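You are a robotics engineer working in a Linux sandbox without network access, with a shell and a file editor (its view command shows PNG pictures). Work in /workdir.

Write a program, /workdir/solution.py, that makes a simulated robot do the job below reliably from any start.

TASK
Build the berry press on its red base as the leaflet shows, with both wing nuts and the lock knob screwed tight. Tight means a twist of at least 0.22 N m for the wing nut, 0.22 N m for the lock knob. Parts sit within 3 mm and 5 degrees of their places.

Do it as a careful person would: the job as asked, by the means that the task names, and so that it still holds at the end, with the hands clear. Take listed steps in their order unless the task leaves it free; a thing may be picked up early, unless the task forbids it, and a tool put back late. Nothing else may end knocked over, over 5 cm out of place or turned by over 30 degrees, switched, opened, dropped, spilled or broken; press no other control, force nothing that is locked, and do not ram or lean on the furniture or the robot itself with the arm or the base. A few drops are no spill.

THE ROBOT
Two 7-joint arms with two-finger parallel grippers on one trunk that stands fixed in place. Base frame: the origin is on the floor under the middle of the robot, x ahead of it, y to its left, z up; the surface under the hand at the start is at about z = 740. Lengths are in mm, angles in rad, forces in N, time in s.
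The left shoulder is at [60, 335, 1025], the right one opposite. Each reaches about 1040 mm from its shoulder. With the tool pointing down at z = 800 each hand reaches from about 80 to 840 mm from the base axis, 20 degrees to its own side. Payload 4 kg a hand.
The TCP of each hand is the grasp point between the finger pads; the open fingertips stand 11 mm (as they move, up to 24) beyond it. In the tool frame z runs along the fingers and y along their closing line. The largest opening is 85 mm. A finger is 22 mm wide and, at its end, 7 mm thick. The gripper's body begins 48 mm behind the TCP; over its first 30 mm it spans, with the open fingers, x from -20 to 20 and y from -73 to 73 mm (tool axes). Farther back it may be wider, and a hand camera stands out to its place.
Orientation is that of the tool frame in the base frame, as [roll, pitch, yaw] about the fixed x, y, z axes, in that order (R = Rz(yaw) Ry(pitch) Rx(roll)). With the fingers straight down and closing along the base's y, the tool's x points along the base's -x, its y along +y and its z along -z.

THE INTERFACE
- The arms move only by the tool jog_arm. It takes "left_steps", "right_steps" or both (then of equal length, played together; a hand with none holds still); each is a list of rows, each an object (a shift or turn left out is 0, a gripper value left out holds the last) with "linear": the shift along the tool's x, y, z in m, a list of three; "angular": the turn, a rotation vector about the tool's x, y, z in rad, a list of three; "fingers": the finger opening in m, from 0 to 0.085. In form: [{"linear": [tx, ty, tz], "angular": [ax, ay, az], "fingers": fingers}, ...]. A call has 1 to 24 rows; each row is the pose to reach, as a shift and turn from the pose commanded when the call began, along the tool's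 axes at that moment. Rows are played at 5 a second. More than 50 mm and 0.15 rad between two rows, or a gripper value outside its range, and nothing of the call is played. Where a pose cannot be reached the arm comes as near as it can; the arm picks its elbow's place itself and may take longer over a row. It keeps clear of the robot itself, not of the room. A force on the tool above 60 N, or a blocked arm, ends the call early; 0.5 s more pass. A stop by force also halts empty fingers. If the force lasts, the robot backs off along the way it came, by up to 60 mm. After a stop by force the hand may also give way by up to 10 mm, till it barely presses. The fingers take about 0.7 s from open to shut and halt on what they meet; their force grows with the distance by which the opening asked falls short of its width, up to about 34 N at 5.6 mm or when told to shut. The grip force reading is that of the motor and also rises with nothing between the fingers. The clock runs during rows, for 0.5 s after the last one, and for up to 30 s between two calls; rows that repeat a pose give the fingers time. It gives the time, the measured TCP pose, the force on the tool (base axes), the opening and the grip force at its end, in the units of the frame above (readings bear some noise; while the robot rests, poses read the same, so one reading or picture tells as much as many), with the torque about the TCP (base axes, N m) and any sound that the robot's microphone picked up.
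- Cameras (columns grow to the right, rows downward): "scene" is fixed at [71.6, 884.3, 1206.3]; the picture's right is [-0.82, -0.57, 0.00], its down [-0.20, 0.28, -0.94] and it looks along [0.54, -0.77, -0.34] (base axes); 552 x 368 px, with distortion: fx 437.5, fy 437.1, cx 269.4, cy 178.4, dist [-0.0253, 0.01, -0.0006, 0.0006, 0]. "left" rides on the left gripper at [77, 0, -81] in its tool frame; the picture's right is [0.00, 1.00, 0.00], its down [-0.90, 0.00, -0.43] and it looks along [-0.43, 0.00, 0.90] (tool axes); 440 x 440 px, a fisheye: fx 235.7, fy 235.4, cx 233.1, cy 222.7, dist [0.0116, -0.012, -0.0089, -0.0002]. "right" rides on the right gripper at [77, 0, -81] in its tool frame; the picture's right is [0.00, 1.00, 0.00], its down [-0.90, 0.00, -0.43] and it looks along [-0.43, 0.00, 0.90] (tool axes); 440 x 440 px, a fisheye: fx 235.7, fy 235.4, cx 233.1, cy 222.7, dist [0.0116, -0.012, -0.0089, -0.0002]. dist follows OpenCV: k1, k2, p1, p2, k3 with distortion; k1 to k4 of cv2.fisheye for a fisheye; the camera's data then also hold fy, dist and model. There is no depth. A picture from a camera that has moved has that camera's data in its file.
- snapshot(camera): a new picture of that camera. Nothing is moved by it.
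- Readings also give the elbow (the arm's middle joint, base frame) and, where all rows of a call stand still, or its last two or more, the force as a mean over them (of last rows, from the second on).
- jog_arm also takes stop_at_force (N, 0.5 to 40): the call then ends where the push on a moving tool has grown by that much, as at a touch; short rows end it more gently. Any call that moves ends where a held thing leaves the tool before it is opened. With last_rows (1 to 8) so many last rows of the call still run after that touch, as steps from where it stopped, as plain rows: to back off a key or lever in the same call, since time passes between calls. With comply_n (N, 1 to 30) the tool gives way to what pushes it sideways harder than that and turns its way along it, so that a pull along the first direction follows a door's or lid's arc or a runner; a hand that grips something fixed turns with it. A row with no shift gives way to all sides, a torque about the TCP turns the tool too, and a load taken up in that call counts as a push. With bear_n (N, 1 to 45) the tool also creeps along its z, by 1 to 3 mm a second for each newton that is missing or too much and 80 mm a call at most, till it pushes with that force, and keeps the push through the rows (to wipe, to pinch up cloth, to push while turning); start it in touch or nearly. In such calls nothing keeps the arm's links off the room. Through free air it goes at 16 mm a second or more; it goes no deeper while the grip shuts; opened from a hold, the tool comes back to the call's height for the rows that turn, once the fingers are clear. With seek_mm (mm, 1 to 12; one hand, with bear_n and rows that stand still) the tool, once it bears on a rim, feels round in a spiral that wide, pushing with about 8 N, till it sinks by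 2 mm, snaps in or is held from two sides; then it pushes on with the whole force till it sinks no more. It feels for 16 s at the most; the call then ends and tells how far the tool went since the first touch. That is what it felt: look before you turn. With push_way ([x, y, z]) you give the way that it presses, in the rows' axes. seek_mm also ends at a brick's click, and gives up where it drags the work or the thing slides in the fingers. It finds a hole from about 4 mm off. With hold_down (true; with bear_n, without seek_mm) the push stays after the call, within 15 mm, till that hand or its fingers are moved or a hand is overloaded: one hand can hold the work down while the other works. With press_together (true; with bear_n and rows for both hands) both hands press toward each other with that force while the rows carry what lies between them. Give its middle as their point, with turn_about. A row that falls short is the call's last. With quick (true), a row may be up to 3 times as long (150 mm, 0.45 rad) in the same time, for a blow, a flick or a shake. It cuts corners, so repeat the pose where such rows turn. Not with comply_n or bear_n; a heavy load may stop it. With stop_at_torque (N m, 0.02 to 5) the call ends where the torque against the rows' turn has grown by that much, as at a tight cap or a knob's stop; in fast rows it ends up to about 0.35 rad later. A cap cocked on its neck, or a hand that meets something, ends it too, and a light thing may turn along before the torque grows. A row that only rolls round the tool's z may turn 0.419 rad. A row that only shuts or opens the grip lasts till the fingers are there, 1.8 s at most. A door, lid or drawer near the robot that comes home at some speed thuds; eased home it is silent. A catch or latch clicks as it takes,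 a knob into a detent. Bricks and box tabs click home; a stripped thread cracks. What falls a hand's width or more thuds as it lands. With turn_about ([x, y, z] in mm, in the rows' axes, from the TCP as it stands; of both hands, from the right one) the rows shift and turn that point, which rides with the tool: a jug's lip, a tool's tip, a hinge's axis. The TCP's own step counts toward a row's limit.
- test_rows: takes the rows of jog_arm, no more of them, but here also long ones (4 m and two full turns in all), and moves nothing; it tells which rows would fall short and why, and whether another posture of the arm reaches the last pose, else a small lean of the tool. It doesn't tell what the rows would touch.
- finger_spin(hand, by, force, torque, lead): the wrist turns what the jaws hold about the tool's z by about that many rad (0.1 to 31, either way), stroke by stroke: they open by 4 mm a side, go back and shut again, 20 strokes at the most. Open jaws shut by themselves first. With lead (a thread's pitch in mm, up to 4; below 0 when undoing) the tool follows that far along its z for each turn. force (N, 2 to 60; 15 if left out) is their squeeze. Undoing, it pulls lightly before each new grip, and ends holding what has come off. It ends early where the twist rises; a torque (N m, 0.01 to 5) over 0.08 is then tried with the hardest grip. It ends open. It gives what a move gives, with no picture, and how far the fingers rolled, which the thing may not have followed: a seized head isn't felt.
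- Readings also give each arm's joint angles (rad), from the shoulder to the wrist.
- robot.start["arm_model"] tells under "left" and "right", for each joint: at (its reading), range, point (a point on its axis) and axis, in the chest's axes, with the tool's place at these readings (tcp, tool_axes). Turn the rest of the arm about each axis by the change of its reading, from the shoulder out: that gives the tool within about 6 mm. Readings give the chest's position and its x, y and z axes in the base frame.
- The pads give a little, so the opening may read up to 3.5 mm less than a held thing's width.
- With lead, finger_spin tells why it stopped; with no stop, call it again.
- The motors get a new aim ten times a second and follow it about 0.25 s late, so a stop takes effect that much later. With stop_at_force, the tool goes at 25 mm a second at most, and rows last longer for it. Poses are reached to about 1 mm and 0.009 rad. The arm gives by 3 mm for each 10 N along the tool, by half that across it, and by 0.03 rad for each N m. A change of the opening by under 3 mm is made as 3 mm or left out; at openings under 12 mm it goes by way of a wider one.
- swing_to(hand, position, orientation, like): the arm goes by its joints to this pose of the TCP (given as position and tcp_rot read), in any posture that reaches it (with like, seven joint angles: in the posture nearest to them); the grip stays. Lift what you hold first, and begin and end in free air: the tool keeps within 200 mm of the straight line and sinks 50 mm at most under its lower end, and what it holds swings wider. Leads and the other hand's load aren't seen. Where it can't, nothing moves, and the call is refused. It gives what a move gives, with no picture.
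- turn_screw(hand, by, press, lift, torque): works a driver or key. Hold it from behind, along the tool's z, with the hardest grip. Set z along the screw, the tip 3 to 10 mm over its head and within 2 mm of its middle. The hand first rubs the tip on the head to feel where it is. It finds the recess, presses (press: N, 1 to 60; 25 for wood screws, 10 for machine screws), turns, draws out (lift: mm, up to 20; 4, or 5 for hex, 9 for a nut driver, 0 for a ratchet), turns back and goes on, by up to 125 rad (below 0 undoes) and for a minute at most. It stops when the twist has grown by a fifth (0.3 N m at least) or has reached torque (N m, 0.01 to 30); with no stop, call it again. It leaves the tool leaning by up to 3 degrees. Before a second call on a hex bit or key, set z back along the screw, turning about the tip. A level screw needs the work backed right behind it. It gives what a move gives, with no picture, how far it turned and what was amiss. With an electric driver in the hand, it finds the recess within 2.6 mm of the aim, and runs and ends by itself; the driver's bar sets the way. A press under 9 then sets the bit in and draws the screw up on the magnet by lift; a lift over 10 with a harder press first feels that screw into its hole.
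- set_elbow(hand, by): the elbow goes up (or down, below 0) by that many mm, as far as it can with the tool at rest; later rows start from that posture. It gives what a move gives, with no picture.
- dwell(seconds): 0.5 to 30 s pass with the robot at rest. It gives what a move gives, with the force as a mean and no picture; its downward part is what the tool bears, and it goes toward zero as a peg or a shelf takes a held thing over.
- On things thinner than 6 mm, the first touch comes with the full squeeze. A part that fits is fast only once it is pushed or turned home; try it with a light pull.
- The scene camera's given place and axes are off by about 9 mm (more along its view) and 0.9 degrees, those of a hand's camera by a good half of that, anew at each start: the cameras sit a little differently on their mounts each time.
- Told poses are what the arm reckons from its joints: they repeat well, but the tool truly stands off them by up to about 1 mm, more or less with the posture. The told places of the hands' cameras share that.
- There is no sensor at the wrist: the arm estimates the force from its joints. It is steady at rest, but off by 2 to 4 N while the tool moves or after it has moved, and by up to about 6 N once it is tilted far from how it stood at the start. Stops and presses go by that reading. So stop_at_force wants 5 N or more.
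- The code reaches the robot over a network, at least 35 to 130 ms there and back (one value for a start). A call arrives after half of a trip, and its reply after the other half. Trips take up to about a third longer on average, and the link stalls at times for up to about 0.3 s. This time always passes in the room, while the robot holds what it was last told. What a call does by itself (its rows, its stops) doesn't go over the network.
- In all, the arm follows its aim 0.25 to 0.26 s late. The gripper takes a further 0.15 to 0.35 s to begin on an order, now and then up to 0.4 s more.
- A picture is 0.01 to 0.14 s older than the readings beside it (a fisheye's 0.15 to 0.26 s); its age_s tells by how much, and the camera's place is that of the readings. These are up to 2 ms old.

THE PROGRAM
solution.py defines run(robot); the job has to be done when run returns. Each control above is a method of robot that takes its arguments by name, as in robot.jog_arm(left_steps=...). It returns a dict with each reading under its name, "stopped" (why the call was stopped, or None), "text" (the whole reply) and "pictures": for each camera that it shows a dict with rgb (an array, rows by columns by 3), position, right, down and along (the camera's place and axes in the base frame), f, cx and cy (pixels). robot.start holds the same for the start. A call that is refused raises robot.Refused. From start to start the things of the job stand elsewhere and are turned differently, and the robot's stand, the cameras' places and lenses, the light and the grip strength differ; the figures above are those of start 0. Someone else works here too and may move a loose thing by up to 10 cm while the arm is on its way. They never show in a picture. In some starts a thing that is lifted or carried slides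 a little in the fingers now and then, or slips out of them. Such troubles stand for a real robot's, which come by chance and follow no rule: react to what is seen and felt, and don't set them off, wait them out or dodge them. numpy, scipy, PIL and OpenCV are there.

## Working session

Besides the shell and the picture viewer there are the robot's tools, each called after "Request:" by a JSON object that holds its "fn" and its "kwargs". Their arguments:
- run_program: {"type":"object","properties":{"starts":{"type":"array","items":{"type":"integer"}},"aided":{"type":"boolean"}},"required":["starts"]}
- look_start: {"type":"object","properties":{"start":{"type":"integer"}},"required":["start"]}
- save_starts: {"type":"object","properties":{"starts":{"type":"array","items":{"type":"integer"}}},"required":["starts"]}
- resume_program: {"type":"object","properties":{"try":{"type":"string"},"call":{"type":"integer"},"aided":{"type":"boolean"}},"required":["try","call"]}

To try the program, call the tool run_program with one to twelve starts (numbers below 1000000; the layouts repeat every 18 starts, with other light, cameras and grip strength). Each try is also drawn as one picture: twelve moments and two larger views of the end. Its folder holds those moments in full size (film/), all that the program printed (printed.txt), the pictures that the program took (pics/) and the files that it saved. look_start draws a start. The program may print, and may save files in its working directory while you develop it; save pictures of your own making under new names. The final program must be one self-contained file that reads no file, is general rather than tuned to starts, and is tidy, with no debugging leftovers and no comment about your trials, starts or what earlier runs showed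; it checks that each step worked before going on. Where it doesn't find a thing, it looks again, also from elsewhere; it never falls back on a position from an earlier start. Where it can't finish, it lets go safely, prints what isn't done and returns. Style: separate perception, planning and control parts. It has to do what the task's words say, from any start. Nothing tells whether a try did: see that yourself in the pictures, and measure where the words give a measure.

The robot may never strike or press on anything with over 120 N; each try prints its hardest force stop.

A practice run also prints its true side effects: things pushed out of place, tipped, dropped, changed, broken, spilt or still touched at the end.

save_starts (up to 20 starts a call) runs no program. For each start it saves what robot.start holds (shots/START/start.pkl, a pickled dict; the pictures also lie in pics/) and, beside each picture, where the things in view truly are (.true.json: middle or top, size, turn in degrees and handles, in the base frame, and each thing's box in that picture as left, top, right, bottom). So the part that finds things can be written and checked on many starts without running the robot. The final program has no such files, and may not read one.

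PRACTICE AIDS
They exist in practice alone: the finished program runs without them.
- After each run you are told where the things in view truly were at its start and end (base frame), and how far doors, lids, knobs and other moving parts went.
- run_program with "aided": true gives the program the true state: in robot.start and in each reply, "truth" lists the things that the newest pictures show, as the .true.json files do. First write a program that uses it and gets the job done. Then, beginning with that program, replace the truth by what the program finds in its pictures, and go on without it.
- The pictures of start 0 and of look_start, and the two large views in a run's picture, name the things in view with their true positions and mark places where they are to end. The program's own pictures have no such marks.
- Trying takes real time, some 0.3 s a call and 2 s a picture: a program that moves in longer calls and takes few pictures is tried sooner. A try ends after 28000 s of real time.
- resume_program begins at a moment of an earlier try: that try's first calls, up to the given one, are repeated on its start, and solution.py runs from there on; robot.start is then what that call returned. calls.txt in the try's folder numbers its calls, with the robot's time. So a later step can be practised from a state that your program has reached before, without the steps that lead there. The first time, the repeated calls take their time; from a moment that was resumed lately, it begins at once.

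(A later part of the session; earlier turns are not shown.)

```bash
cd /workdir; wc -l src/*.py dev/*.py
```

```text
   238 src/a_geometry.py
   181 src/b_models.py
   590 src/c_perception.py
   615 src/d_planning.py
   249 src/e_control.py
   400 src/f_job.py
    69 dev/ba.py
    16 dev/ba2.py
    69 dev/base.py
     4 dev/build.py
     8 dev/cal0.py
    35 dev/calib.py
    28 dev/cam.py
   170 dev/collect.py
    39 dev/data.py
    73 dev/dry.py
    26 dev/elbow.py
    90 dev/exp1.py
    76 dev/exp2.py
    69 dev/exp_common.py
    64 dev/gripfit.py
    20 dev/lk.py
     3 dev/ls.py
    42 dev/m2.py
    21 dev/m3.py
    17 dev/m_base.py
    18 dev/m_rest.py
    56 dev/meas.py
    11 dev/multi.py
    10 dev/sheet.py
  2273 dev/sol.py
    29 dev/t1.py
     6 dev/t10.py
    27 dev/t11.py
    10 dev/t2.py
     9 dev/t20.py
    14 dev/t21.py
    32 dev/t22.py
     4 dev/t23.py
    16 dev/t3.py
    12 dev/t4.py
     9 dev/t5.py
    12 dev/t6.py
     6 dev/t7.py
    11 dev/t8.py
    10 dev/t9.py
    24 dev/tablefind.py
   112 dev/wrap.py
     6 dev/x1.py
  5929 total
```

```bash
cd /workdir; cat src/a_geometry.py src/b_models.py
```

```text
import functools
import itertools

import cv2
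import numpy as np
from scipy import ndimage
from scipy.spatial import ConvexHull
from scipy.spatial.transform import Rotation, Slerp

# ======================================================================================
# Geometry: poses are 4x4 matrices in mm, shapes are unions of convex solids
# ======================================================================================

X, Y, Z = np.eye(3)


def unit(v):
    v = np.asarray(v, float)
    return v / (np.linalg.norm(v, axis=-1, keepdims=True) + 1e-12)


def norm(v):
    return np.linalg.norm(v, axis=-1)


def heading(angle):
    return np.array([np.cos(angle), np.sin(angle), 0.0])


def pose(at=(0, 0, 0), turn=(0, 0, 0)):
    """Pose from a place and a rotation vector or matrix."""
    T = np.eye(4)
    T[:3, :3] = turn if np.ndim(turn) == 2 else Rotation.from_rotvec(turn).as_matrix()
    T[:3, 3] = at
    return T


def aimed(at, z, x):
    """Pose with the given z axis and its x axis as near to `x` as can be."""
    z = unit(z)
    x = unit(x - z * np.dot(x, z))
    return pose(at, np.column_stack([x, np.cross(z, x), z]))


def inverse(T):
    return pose(-T[:3, 3] @ T[:3, :3], T[:3, :3].T)


def carry(T, points):
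    """Points taken to the outer frame by a pose, or by each of a stack of poses."""
    return np.asarray(points) @ T[..., :3, :3].swapaxes(-1, -2) + (T[:3, 3] if T.ndim == 2 else T[..., None, :3, 3])


def shifted(T, by):
    T = T.copy()
    T[..., :3, 3] += by
    return T


def backed(T, by):
    """A tool pose drawn back along its fingers."""
    return shifted(T, -by * T[..., :3, 2])


def turned(T, turn, about):
    """T turned by a rotation vector about a point, both in the outer frame."""
    R = Rotation.from_rotvec(turn).as_matrix()
    return pose(about + R @ (T[:3, 3] - about), R @ T[:3, :3])


def turn_between(A, B):
    """Rotation vector, in the outer frame, that takes A's axes to B's."""
    return Rotation.from_matrix(B[:3, :3] @ A[:3, :3].T).as_rotvec()


def blend(A, B, share):
    return shifted(turned(A, share * turn_between(A, B), A[:3, 3]), share * (B[:3, 3] - A[:3, 3]))


def stepped(poses, step, turn):
    """Poses along a path after its first one, evenly spread at most `step` mm and `turn` rad apart."""
    poses = np.array(poses)
    places, turns = poses[:, :3, 3], Rotation.from_matrix(poses[:, :3, :3])
    legs = np.maximum(norm(np.diff(places, axis=0)) / step, (turns[1:] * turns[:-1].inv()).magnitude() / turn)
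    spent = np.r_[0, np.cumsum(legs + 1e-6)]
    at = np.linspace(0, spent[-1], int(spent[-1]) + 2)[1:]
    path = np.tile(np.eye(4), (len(at), 1, 1))
    path[:, :3, :3] = Slerp(spent, turns)(at).as_matrix()
    path[:, :3, 3] = np.column_stack([np.interp(at, spent, axis) for axis in places.T])
    return path


def ramp(value, zero, one):
    return np.clip((value - zero) / (one - zero), 0, 1)


def circle(radius, z, count, phase=0.0):
    a = phase + np.arange(count) * 2 * np.pi / count
    return np.column_stack([radius * np.cos(a), radius * np.sin(a), np.full(count, float(z))])


class Shape:
    """Convex solids (corner lists) with the lines that show in a picture.

    marks: rows of point, tangent.  rounds: rows of point, axis, radius, for the outline of a
    rod.  balls: rows of middle, radius.
    """

    def __init__(self, solids=(), marks=(), rounds=(), balls=()):
        self.solids = [np.asarray(s, float) for s in solids]
        self.marks = np.reshape(marks, (-1, 6))
        self.rounds = np.reshape(rounds, (-1, 7))
        self.balls = np.reshape(balls, (-1, 4))
        self._planes = None
        self._skin = None

    def __add__(self, other):
        return Shape(self.solids + other.solids, np.vstack([self.marks, other.marks]),
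                     np.vstack([self.rounds, other.rounds]), np.vstack([self.balls, other.balls]))

    def moved(self, T):
        R, m, r, b = T[:3, :3], self.marks, self.rounds, self.balls
        return Shape([carry(T, s) for s in self.solids],
                     np.hstack([carry(T, m[:, :3]), m[:, 3:] @ R.T]),
                     np.hstack([carry(T, r[:, :3]), r[:, 3:6] @ R.T, r[:, 6:]]),
                     np.hstack([carry(T, b[:, :3]), b[:, 3:]]))

    def repeated(self, count):
        """Copies spread evenly round the z axis."""
        return sum((self.moved(pose(turn=Z * 2 * np.pi * k / count)) for k in range(count)), Shape())

    def plain(self):
        return Shape(self.solids)

    @property
    def planes(self):
        """All face planes, and where each solid's planes begin."""
        if self._planes is None:
            faces = [np.unique(ConvexHull(s).equations.round(4), axis=0) for s in self.solids]
            starts = np.cumsum([0] + [len(f) for f in faces[:-1]])
            self._planes = np.vstack(faces).astype(np.float32), starts
        return self._planes

    def gap(self, points, radii, cap):
        """Free room round balls (never too large, at most `cap`), below 0 where they cut into the shape."""
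        gaps = np.full(len(points), float(cap))
        radii = np.broadcast_to(radii, len(points))
        planes, starts = self.planes
        reach = radii.max() + cap
        low, high = points.min(0) - reach, points.max(0) + reach
        for solid, faces in zip(self.solids, np.split(planes, starts[1:])):
            first, last = solid.min(0), solid.max(0)
            if (first < high).all() and (last > low).all():
                outside = np.maximum(np.maximum(first - points, points - last), 0)
                boxed = np.sqrt(np.einsum('ij,ij->i', outside, outside))
                near = np.nonzero(boxed < radii + cap)[0]
                height = (faces[:, :3] @ points[near].T + faces[:, 3:]).max(0)
                height = np.where(boxed[near] > 0, np.maximum(height, boxed[near]), height)
                gaps[near] = np.minimum(gaps[near], height - radii[near])
        return gaps

    def hides(self, points, eye, shrink=0.35):
        """Which points cannot be seen from the eye."""
        planes, starts = self.planes
        here = planes[:, :3] @ points.astype(np.float32).T + planes[:, 3:] + shrink
        there = (planes[:, :3] @ eye + planes[:, 3] + shrink).astype(np.float32)[:, None]
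        cross = here / (here - there + np.float32(1e-9))
        enter = np.where(here > 0, np.where(there > 0, 2, cross), 0)
        leave = np.where((here <= 0) & (there > 0), cross, 1)
        return (np.maximum.reduceat(enter, starts) < np.minimum.reduceat(leave, starts)).any(0)

    def outline(self, eye):
        """Points and tangents of all lines as seen from the eye, hidden ones too."""
        points, tangents = [self.marks[:, :3]], [self.marks[:, 3:]]
        at, axis, radius = self.rounds[:, :3], self.rounds[:, 3:6], self.rounds[:, 6:]
        to_eye = eye - at - axis * ((eye - at) * axis).sum(1, keepdims=True)
        cos = np.minimum(radius / (norm(to_eye)[:, None] + 1e-9), 1)
        for side in (1, -1):
            out = unit(to_eye) * cos + side * np.cross(axis, unit(to_eye)) * np.sqrt(1 - cos ** 2)
            points.append(at + radius * out)
            tangents.append(axis)
        for ball in self.balls:
            F = aimed(ball[:3], eye - ball[:3], unit([1, 0.3, 0.01]))
            cos = ball[3] / norm(eye - ball[:3])
            rim = circle(ball[3] * np.sqrt(1 - cos ** 2), ball[3] * cos, 12)
            points.append(carry(F, rim))
            tangents.append(unit(np.cross(Z, rim)) @ F[:3, :3].T)
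        return np.vstack(points), np.vstack(tangents)


def lines(corners, step=5.0, closed=False):
    """Marks along a run of straight edges."""
    corners = np.asarray(corners, float)
    ends = np.roll(corners, -1, 0) if closed else corners[1:]
    marks = []
    for a, b in zip(corners, ends):
        count = max(1, int(norm(b - a) / step + 0.37))
        marks += [np.r_[a + (b - a) * (k + 0.5) / count, unit(b - a)] for k in range(count)]
    return Shape(marks=marks)


def ring(radius, z, step=5.0):
    rim = circle(radius, z, max(8, int(2 * np.pi * radius / step)))
    return Shape(marks=np.hstack([rim, unit(np.cross(Z, rim))]))


def loft(bottom, top, step=5.0):
    """Convex solid between two polygons with as many corners, all its edges marked."""
    shape = Shape([np.vstack([bottom, top])]) + lines(bottom, step, True) + lines(top, step, True)
    return sum((lines(pair, step) for pair in zip(bottom, top)), shape)


def oblong(x0, x1, y0, y1, z):
    return np.array([[x0, y0, z], [x1, y0, z], [x1, y1, z], [x0, y1, z]], float)


def box(x0, x1, y0, y1, z0, z1, step=5.0):
    return loft(oblong(x0, x1, y0, y1, z0), oblong(x0, x1, y0, y1, z1), step)


def drum(radius, z0, z1, step=5.0, sides=12):
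    """Upright cylinder with its rims and outline."""
    count = max(1, int((z1 - z0) / step + 0.37))
    rounds = [[0, 0, z0 + (z1 - z0) * (k + 0.5) / count, 0, 0, 1, radius] for k in range(count)]
    solid = np.vstack([circle(radius, z0, sides), circle(radius, z1, sides)])
    return Shape([solid], rounds=rounds) + ring(radius, z0, step) + ring(radius, z1, step)


def tube(inner, outer, z0, z1, sides=16):
    """Solids of an upright tube, without marks."""
    inner = inner / np.cos(np.pi / sides)
    wall = np.vstack([circle(r, z, sides)[:2] for r in (inner, outer) for z in (z0, z1)])
    return Shape([wall]).repeated(sides)


def ball(radius, at):
    solid = np.vstack([circle(radius * np.cos(a), radius * np.sin(a), 6, a) for a in (-1.1, -0.35, 0.35, 1.1)])
    return Shape([solid + at], balls=[np.r_[at, radius]])


# ======================================================================================
# Models: the parts of the press, the things around it and the gripper (mm)
# ======================================================================================

TABLE_Z = 740.0
TABLE_HALF = np.array([350.0, 609.0])
SLOT_RADIUS, SLOT_TOP, FLOOR = 57.0, 63.0, 40.0
POST_X, POST_SHOULDER, POST_TOP = 106.0, 190.0, 218.0
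HALF_TURN = pose(turn=Z * np.pi)


class Kind:
    """A sort of thing: its shape, its colour at the `core` points, how it can lie on the table
    (`rests`) or on other things (`leans`), and the poses of itself that look the same (`twins`; `round` about z)."""

    def __init__(self, name, shape, tint, core, rests=((0, 0, 0),), leans=(), twins=(), round=False):
        self.name, self.shape, self.tint, self.round = name, shape, tint, round
        self.core = np.reshape(core, (-1, 3)).astype(float)
        self.corners = np.vstack(shape.solids)
        self.low, self.high = self.corners.min(0), self.corners.max(0)
        self.middle = (self.low + self.high) / 2
        self.radius = norm(self.corners - self.middle).max()
        self.skin = np.vstack([self.corners, shape.marks[:, :3], shape.outline(np.array([1e4, 0, 0]))[0]])
        self.twins = [np.eye(4)] + list(twins)
        self.rests = [self.laid(pose(turn=turn)) for turn in rests]
        self.leans = [shifted(self.laid(pose(turn=turn) @ self.rests[0]), Z * up) for turn, up in leans]

    def laid(self, T):
        """The pose T with the thing's middle over the origin and its lowest point at z = 0."""
        middle = carry(T, self.middle)
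        return shifted(T, [-middle[0], -middle[1], -carry(T, self.corners)[:, 2].min()])


def lattice(xs, ys, zs):
    return np.stack(np.meshgrid(xs, ys, zs), -1).reshape(-1, 3)


def along_x(shape, z):
    return shape.moved(pose([0, 0, z], Y * np.pi / 2))


def base_kind():
    tan = np.tan(np.pi / 8)
    side = [[[r, s * r * tan, z] for r, s in ((47.4, -1), (47.4, 1), (67.2, 1), (67.2, -1))] for z in (FLOOR, SLOT_TOP)]
    slot = (Shape([np.vstack(side)]) + lines(side[1][:2]) + lines(side[1][2:])
            + lines(oblong(50.7, 63.2, -18.3, 18.3, SLOT_TOP), 5, True))
    tray = drum(87, 33, FLOOR, sides=24).plain() + tube(82.7, 87, FLOOR, 52) + ring(82.7, 52, 8) + ring(87, 52, 8)
    post = drum(8, 50, POST_SHOULDER, 8) + drum(3.6, POST_SHOULDER, POST_TOP, 3)
    post = post.moved(pose([POST_X, 0, 0])) + box(84, 122, -14, 14, 30, 50).plain()
    leg = Shape([np.vstack([circle(10.5, 0, 8) + 97 * X, oblong(57, 79, -10, 10, 33)])]).moved(pose(turn=Z * np.pi / 4))
    lip = np.array([[-16, -84, 38], [-9, -109, 37], [9, -109, 37], [16, -84, 38]], float)
    spout = Shape([np.vstack([lip, lip - 6 * Z])]) + lines(lip)
    core = np.vstack([circle(65, 60, 8), lattice([-118, -94, 94, 118], [-9, 9], [45]), lattice([-5, 5], [-104, -96], [35])])
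    shape = slot.repeated(8) + tray + post.repeated(2) + leg.repeated(4) + spout
    return Kind('base', shape, 'red', core)


def stave_kind():
    body = [oblong(-6, 6, -18, 18, z) for z in (-53.5, 53.5)]
    ends = [oblong(-4, 4, -16, 16, z) for z in (-57.5, 57.5)]
    shape = Shape([np.vstack(body + ends)]) + lines(ends[0], 5, True) + lines(ends[1], 5, True)
    shape = sum((lines(pair) for pair in zip(*body)), shape + lines(body[0], 7, True) + lines(body[1], 7, True))
    over = pose(turn=X * np.pi)
    leans = [(Y * 0.13, 0), (Y * 0.27, 0), (Y * 0.43, 0), (X * 0.4, 0), (X * 0.9, 0),
             (Y * 0, 12), (Y * 0.15, 12), (Y * 0, 23), (Y * 0, 32)]
    return Kind('stave', shape, 'oak', lattice([0], [-11, 11], np.linspace(-48, 48, 6)),
                rests=[Y * np.pi / 2, X * np.pi / 2, (0, 0, 0)], leans=leans, twins=[HALF_TURN, over, over @ HALF_TURN])


def hoop_kind():
    shape = (tube(54.5, 71.5, 19, 23, 24) + tube(69, 72.3, 0, 19, 24)
             + ring(54.5, 23) + ring(71.5, 23) + ring(72.3, 0, 10))
    return Kind('hoop', shape, 'steel', circle(63, 22, 12), round=True)


def sleeve_kind():
    wall = drum(46.5, 0, 125)
    shape = tube(43, 46.5, 0, 125, 24) + Shape(marks=wall.marks, rounds=wall.rounds) + ring(43, 125) + ring(43, 0)
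    return Kind('sleeve', shape, None, np.vstack([circle(44.7, z, 6) for z in (5, 120)]), rests=[(0, 0, 0), Y * np.pi / 2], round=True)


def plunger_kind():
    stem = drum(15.3, 15, 125)
    shape = drum(41.7, 0, 15, sides=24) + Shape(stem.solids, rounds=stem.rounds) + drum(16, 125, 128, 3)
    return Kind('plunger', shape, 'steel', circle(7, 128, 4), rests=[(0, 0, 0), Y * 1.8], round=True)


def crossbar_kind():
    holes = ring(4.3, 31, 2).moved(pose([POST_X, 0, 0])).repeated(2)
    spindle = (drum(7, 0, 16) + drum(14, 31, 37, 3) + drum(7, 37, 66) + drum(11, 66, 70, 3)
               + box(-5, 5, -5, 5, 70, 85) + drum(3, 85, 99, 3))
    core = lattice([-90, -65, -40, 40, 65, 90, -117, 117], [-7, 7], [25])
    return Kind('crossbar', box(-121, 121, -15, 15, 16, 31, 7) + holes + spindle, 'red', core,
                rests=[(0, 0, 0), X * np.pi / 2], twins=[HALF_TURN],
                leans=[(X * 0, 10), (X * 0.25, 6), (X * 0.6, 0), (Y * 0.13, 0)])


def nut_kind():
    outline = [(8.6, 3.4), (18.5, 8.1), (21.8, 20.7), (16.8, 24.5), (8.4, 13)]
    faces = [[[x, y, z] for x, z in outline] for y in (-1.7, 1.7)]
    wing = Shape([np.vstack(faces)]) + lines(faces[0], 2.5) + lines(faces[1], 2.5)
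    shape = drum(9.2, 0, 13, 2.5, 16) + ring(4.5, 0, 2.5) + ring(4.5, 13, 2.5) + wing.repeated(2)
    core = [[x * s, 0, z] for x, z in ((5, 3), (6, 9), (13, 10), (16, 14), (17, 19)) for s in (-1, 1)]
    return Kind('wing nut', shape, 'brass', core, rests=[X * np.pi / 2, (0, 0, 0), X * np.pi], twins=[HALF_TURN])


def handle_kind():
    rod = along_x(drum(3.8, 11.5, 50), 9.25)
    arm = Shape(rod.solids, rounds=rod.rounds) + ball(9, [58, 0, 9.25])
    hole = lines(oblong(-5.2, 5.2, -5.2, 5.2, 0), 3, True) + lines(oblong(-5.2, 5.2, -5.2, 5.2, 18.5), 3, True)
    core = np.vstack([lattice([-8, 8], [-8, 8], [12]), lattice([-61, -55, 55, 61], [-3, 3], [9.25])])
    over = pose([0, 0, 18.5], X * np.pi)
    return Kind('handle', box(-11.5, 11.5, -11.5, 11.5, 0, 18.5, 4) + hole + arm.repeated(2), 'black', core,
                rests=[(0, 0, 0), X * np.pi / 2], twins=[HALF_TURN, over, over @ HALF_TURN])


def knob_kind():
    head = drum(15.2, 14, 24, 3)
    cap = Shape([np.vstack([circle(15.2, 24, 12), circle(10, 28, 12)]), np.vstack([circle(15.2, 14, 12), circle(8, 11, 12)])])
    core = np.vstack([circle(10, 20, 6), [[0, 0, 20], [0, 0, 5]]])
    return Kind('lock knob', drum(8, 0, 11, 3) + head + cap, 'black', core,
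                rests=[(0, 0, 0), X * np.pi, Y * 2.05], round=True)


def rack_kind():
    socket = box(-12.5, 12.5, -24.4, 24.4, 9.6, 31.6).plain()
    socket += lines(oblong(-12.5, 12.5, -24.4, 24.4, 31.6), 9, True) + lines(oblong(-7.3, 7.3, -19.3, 19.3, 31.6), 9, True)
    sockets = (socket.moved(pose(at)) for at in lattice([-63, -21, 21, 63], [-34, 34], [0]))
    return Kind('rack', sum(sockets, box(-81.5, 81.5, -62, 62, 0, 9.6, 12)), None,
                lattice([-70, 0, 70], [-50, 0, 50], [5]), twins=[HALF_TURN])


def rest_kind():
    shape = box(-81, 81, -24, 24, 0, 5) + box(59, 81, -24, 24, 5, 25).repeated(2)
    return Kind('rest', shape, None, lattice([-70, -25, 25, 70], [-18, 18], [3]), twins=[HALF_TURN])


def leaflet_kind():
    sheet = pose([0, 0, 19], Y * 0.59)
    edges = lines([[0, -210, 150], [0, -210, 0], [0, 210, 0], [0, 210, 150]], 15).moved(sheet)
    stand = np.vstack([oblong(0, 170, -210, 210, 0), carry(sheet, lattice([0], [-210, 210], [0, 297]))])
    return Kind('leaflet', Shape([stand]) + edges, 'steel', carry(sheet, lattice([0], [-200, -105, 0, 105, 200], [8, 95])))


def table_kind():
    x, y = TABLE_HALF
    strips = lines([[-x, 560, 0], [x, 560, 0]], 15).repeated(2)
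    return Kind('table', box(-x, x, -y, y, -30, 0).plain() + lines(oblong(-x, x, -y, y, 0), 15, True) + strips, None, [0, 0, -9])


BASE, STAVE, HOOP, SLEEVE, PLUNGER = base_kind(), stave_kind(), hoop_kind(), sleeve_kind(), plunger_kind()
CROSSBAR, NUT, HANDLE, KNOB = crossbar_kind(), nut_kind(), handle_kind(), knob_kind()
RACK, REST, LEAFLET, TABLE = rack_kind(), rest_kind(), leaflet_kind(), table_kind()
STOCK = {BASE: 1, HOOP: 1, CROSSBAR: 1, SLEEVE: 1, PLUNGER: 1, RACK: 1, HANDLE: 1, KNOB: 1, NUT: 2, STAVE: 8, REST: 1}


def fingertip(width):
    """How far the fingertips stand beyond the TCP at this opening."""
    return np.sqrt(57.5 ** 2 - (37 - (85.4 - width) / 2) ** 2) - 33


def finger_links(width):
    """One finger's links as (y, z) end points with their half widths in x."""
    y, tip = width / 2, fingertip(width)
    elbow = np.interp(width, [0, 36, 56, 85], [55, 60, 62, 62]), np.interp(width, [0, 36, 56, 85], [-62, -72, -77, -87])
    return [((y + 13, tip - 42), (y + 26, tip - 50), 14), ((y + 26, tip - 52), elbow, 14),
            ((13, -77), (y + 7.5, tip - 44.5), 19.5), (elbow, (31, -84), 14)]


@functools.lru_cache(maxsize=None)
def gripper_shape(width):
    """The part of the gripper that can hide things from a camera, in the tool frame."""
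    y, tip = width / 2, fingertip(width)
    solids = [lattice([-11, 11], [y, y + 7], [tip - 37.5, tip]), lattice([-8, 8], [y + 6, y + 13.5], [tip - 45, tip - 6])]
    for a, b, half in finger_links(width):
        solids.append(np.array([[x, end[0] + dy, end[1] + dz] for x in (-half, half) for end in (a, b)
                                for dy, dz, _ in circle(6.5, 0, 6)]))
    palm = np.vstack([oblong(-15, 15, -23, 23, -48), oblong(-22, 22, -42, 42, -80), oblong(-38, 38, -42, 42, -105)])
    return Shape(solids).repeated(2) + Shape([palm]) + drum(45, -330, -105).plain()
```

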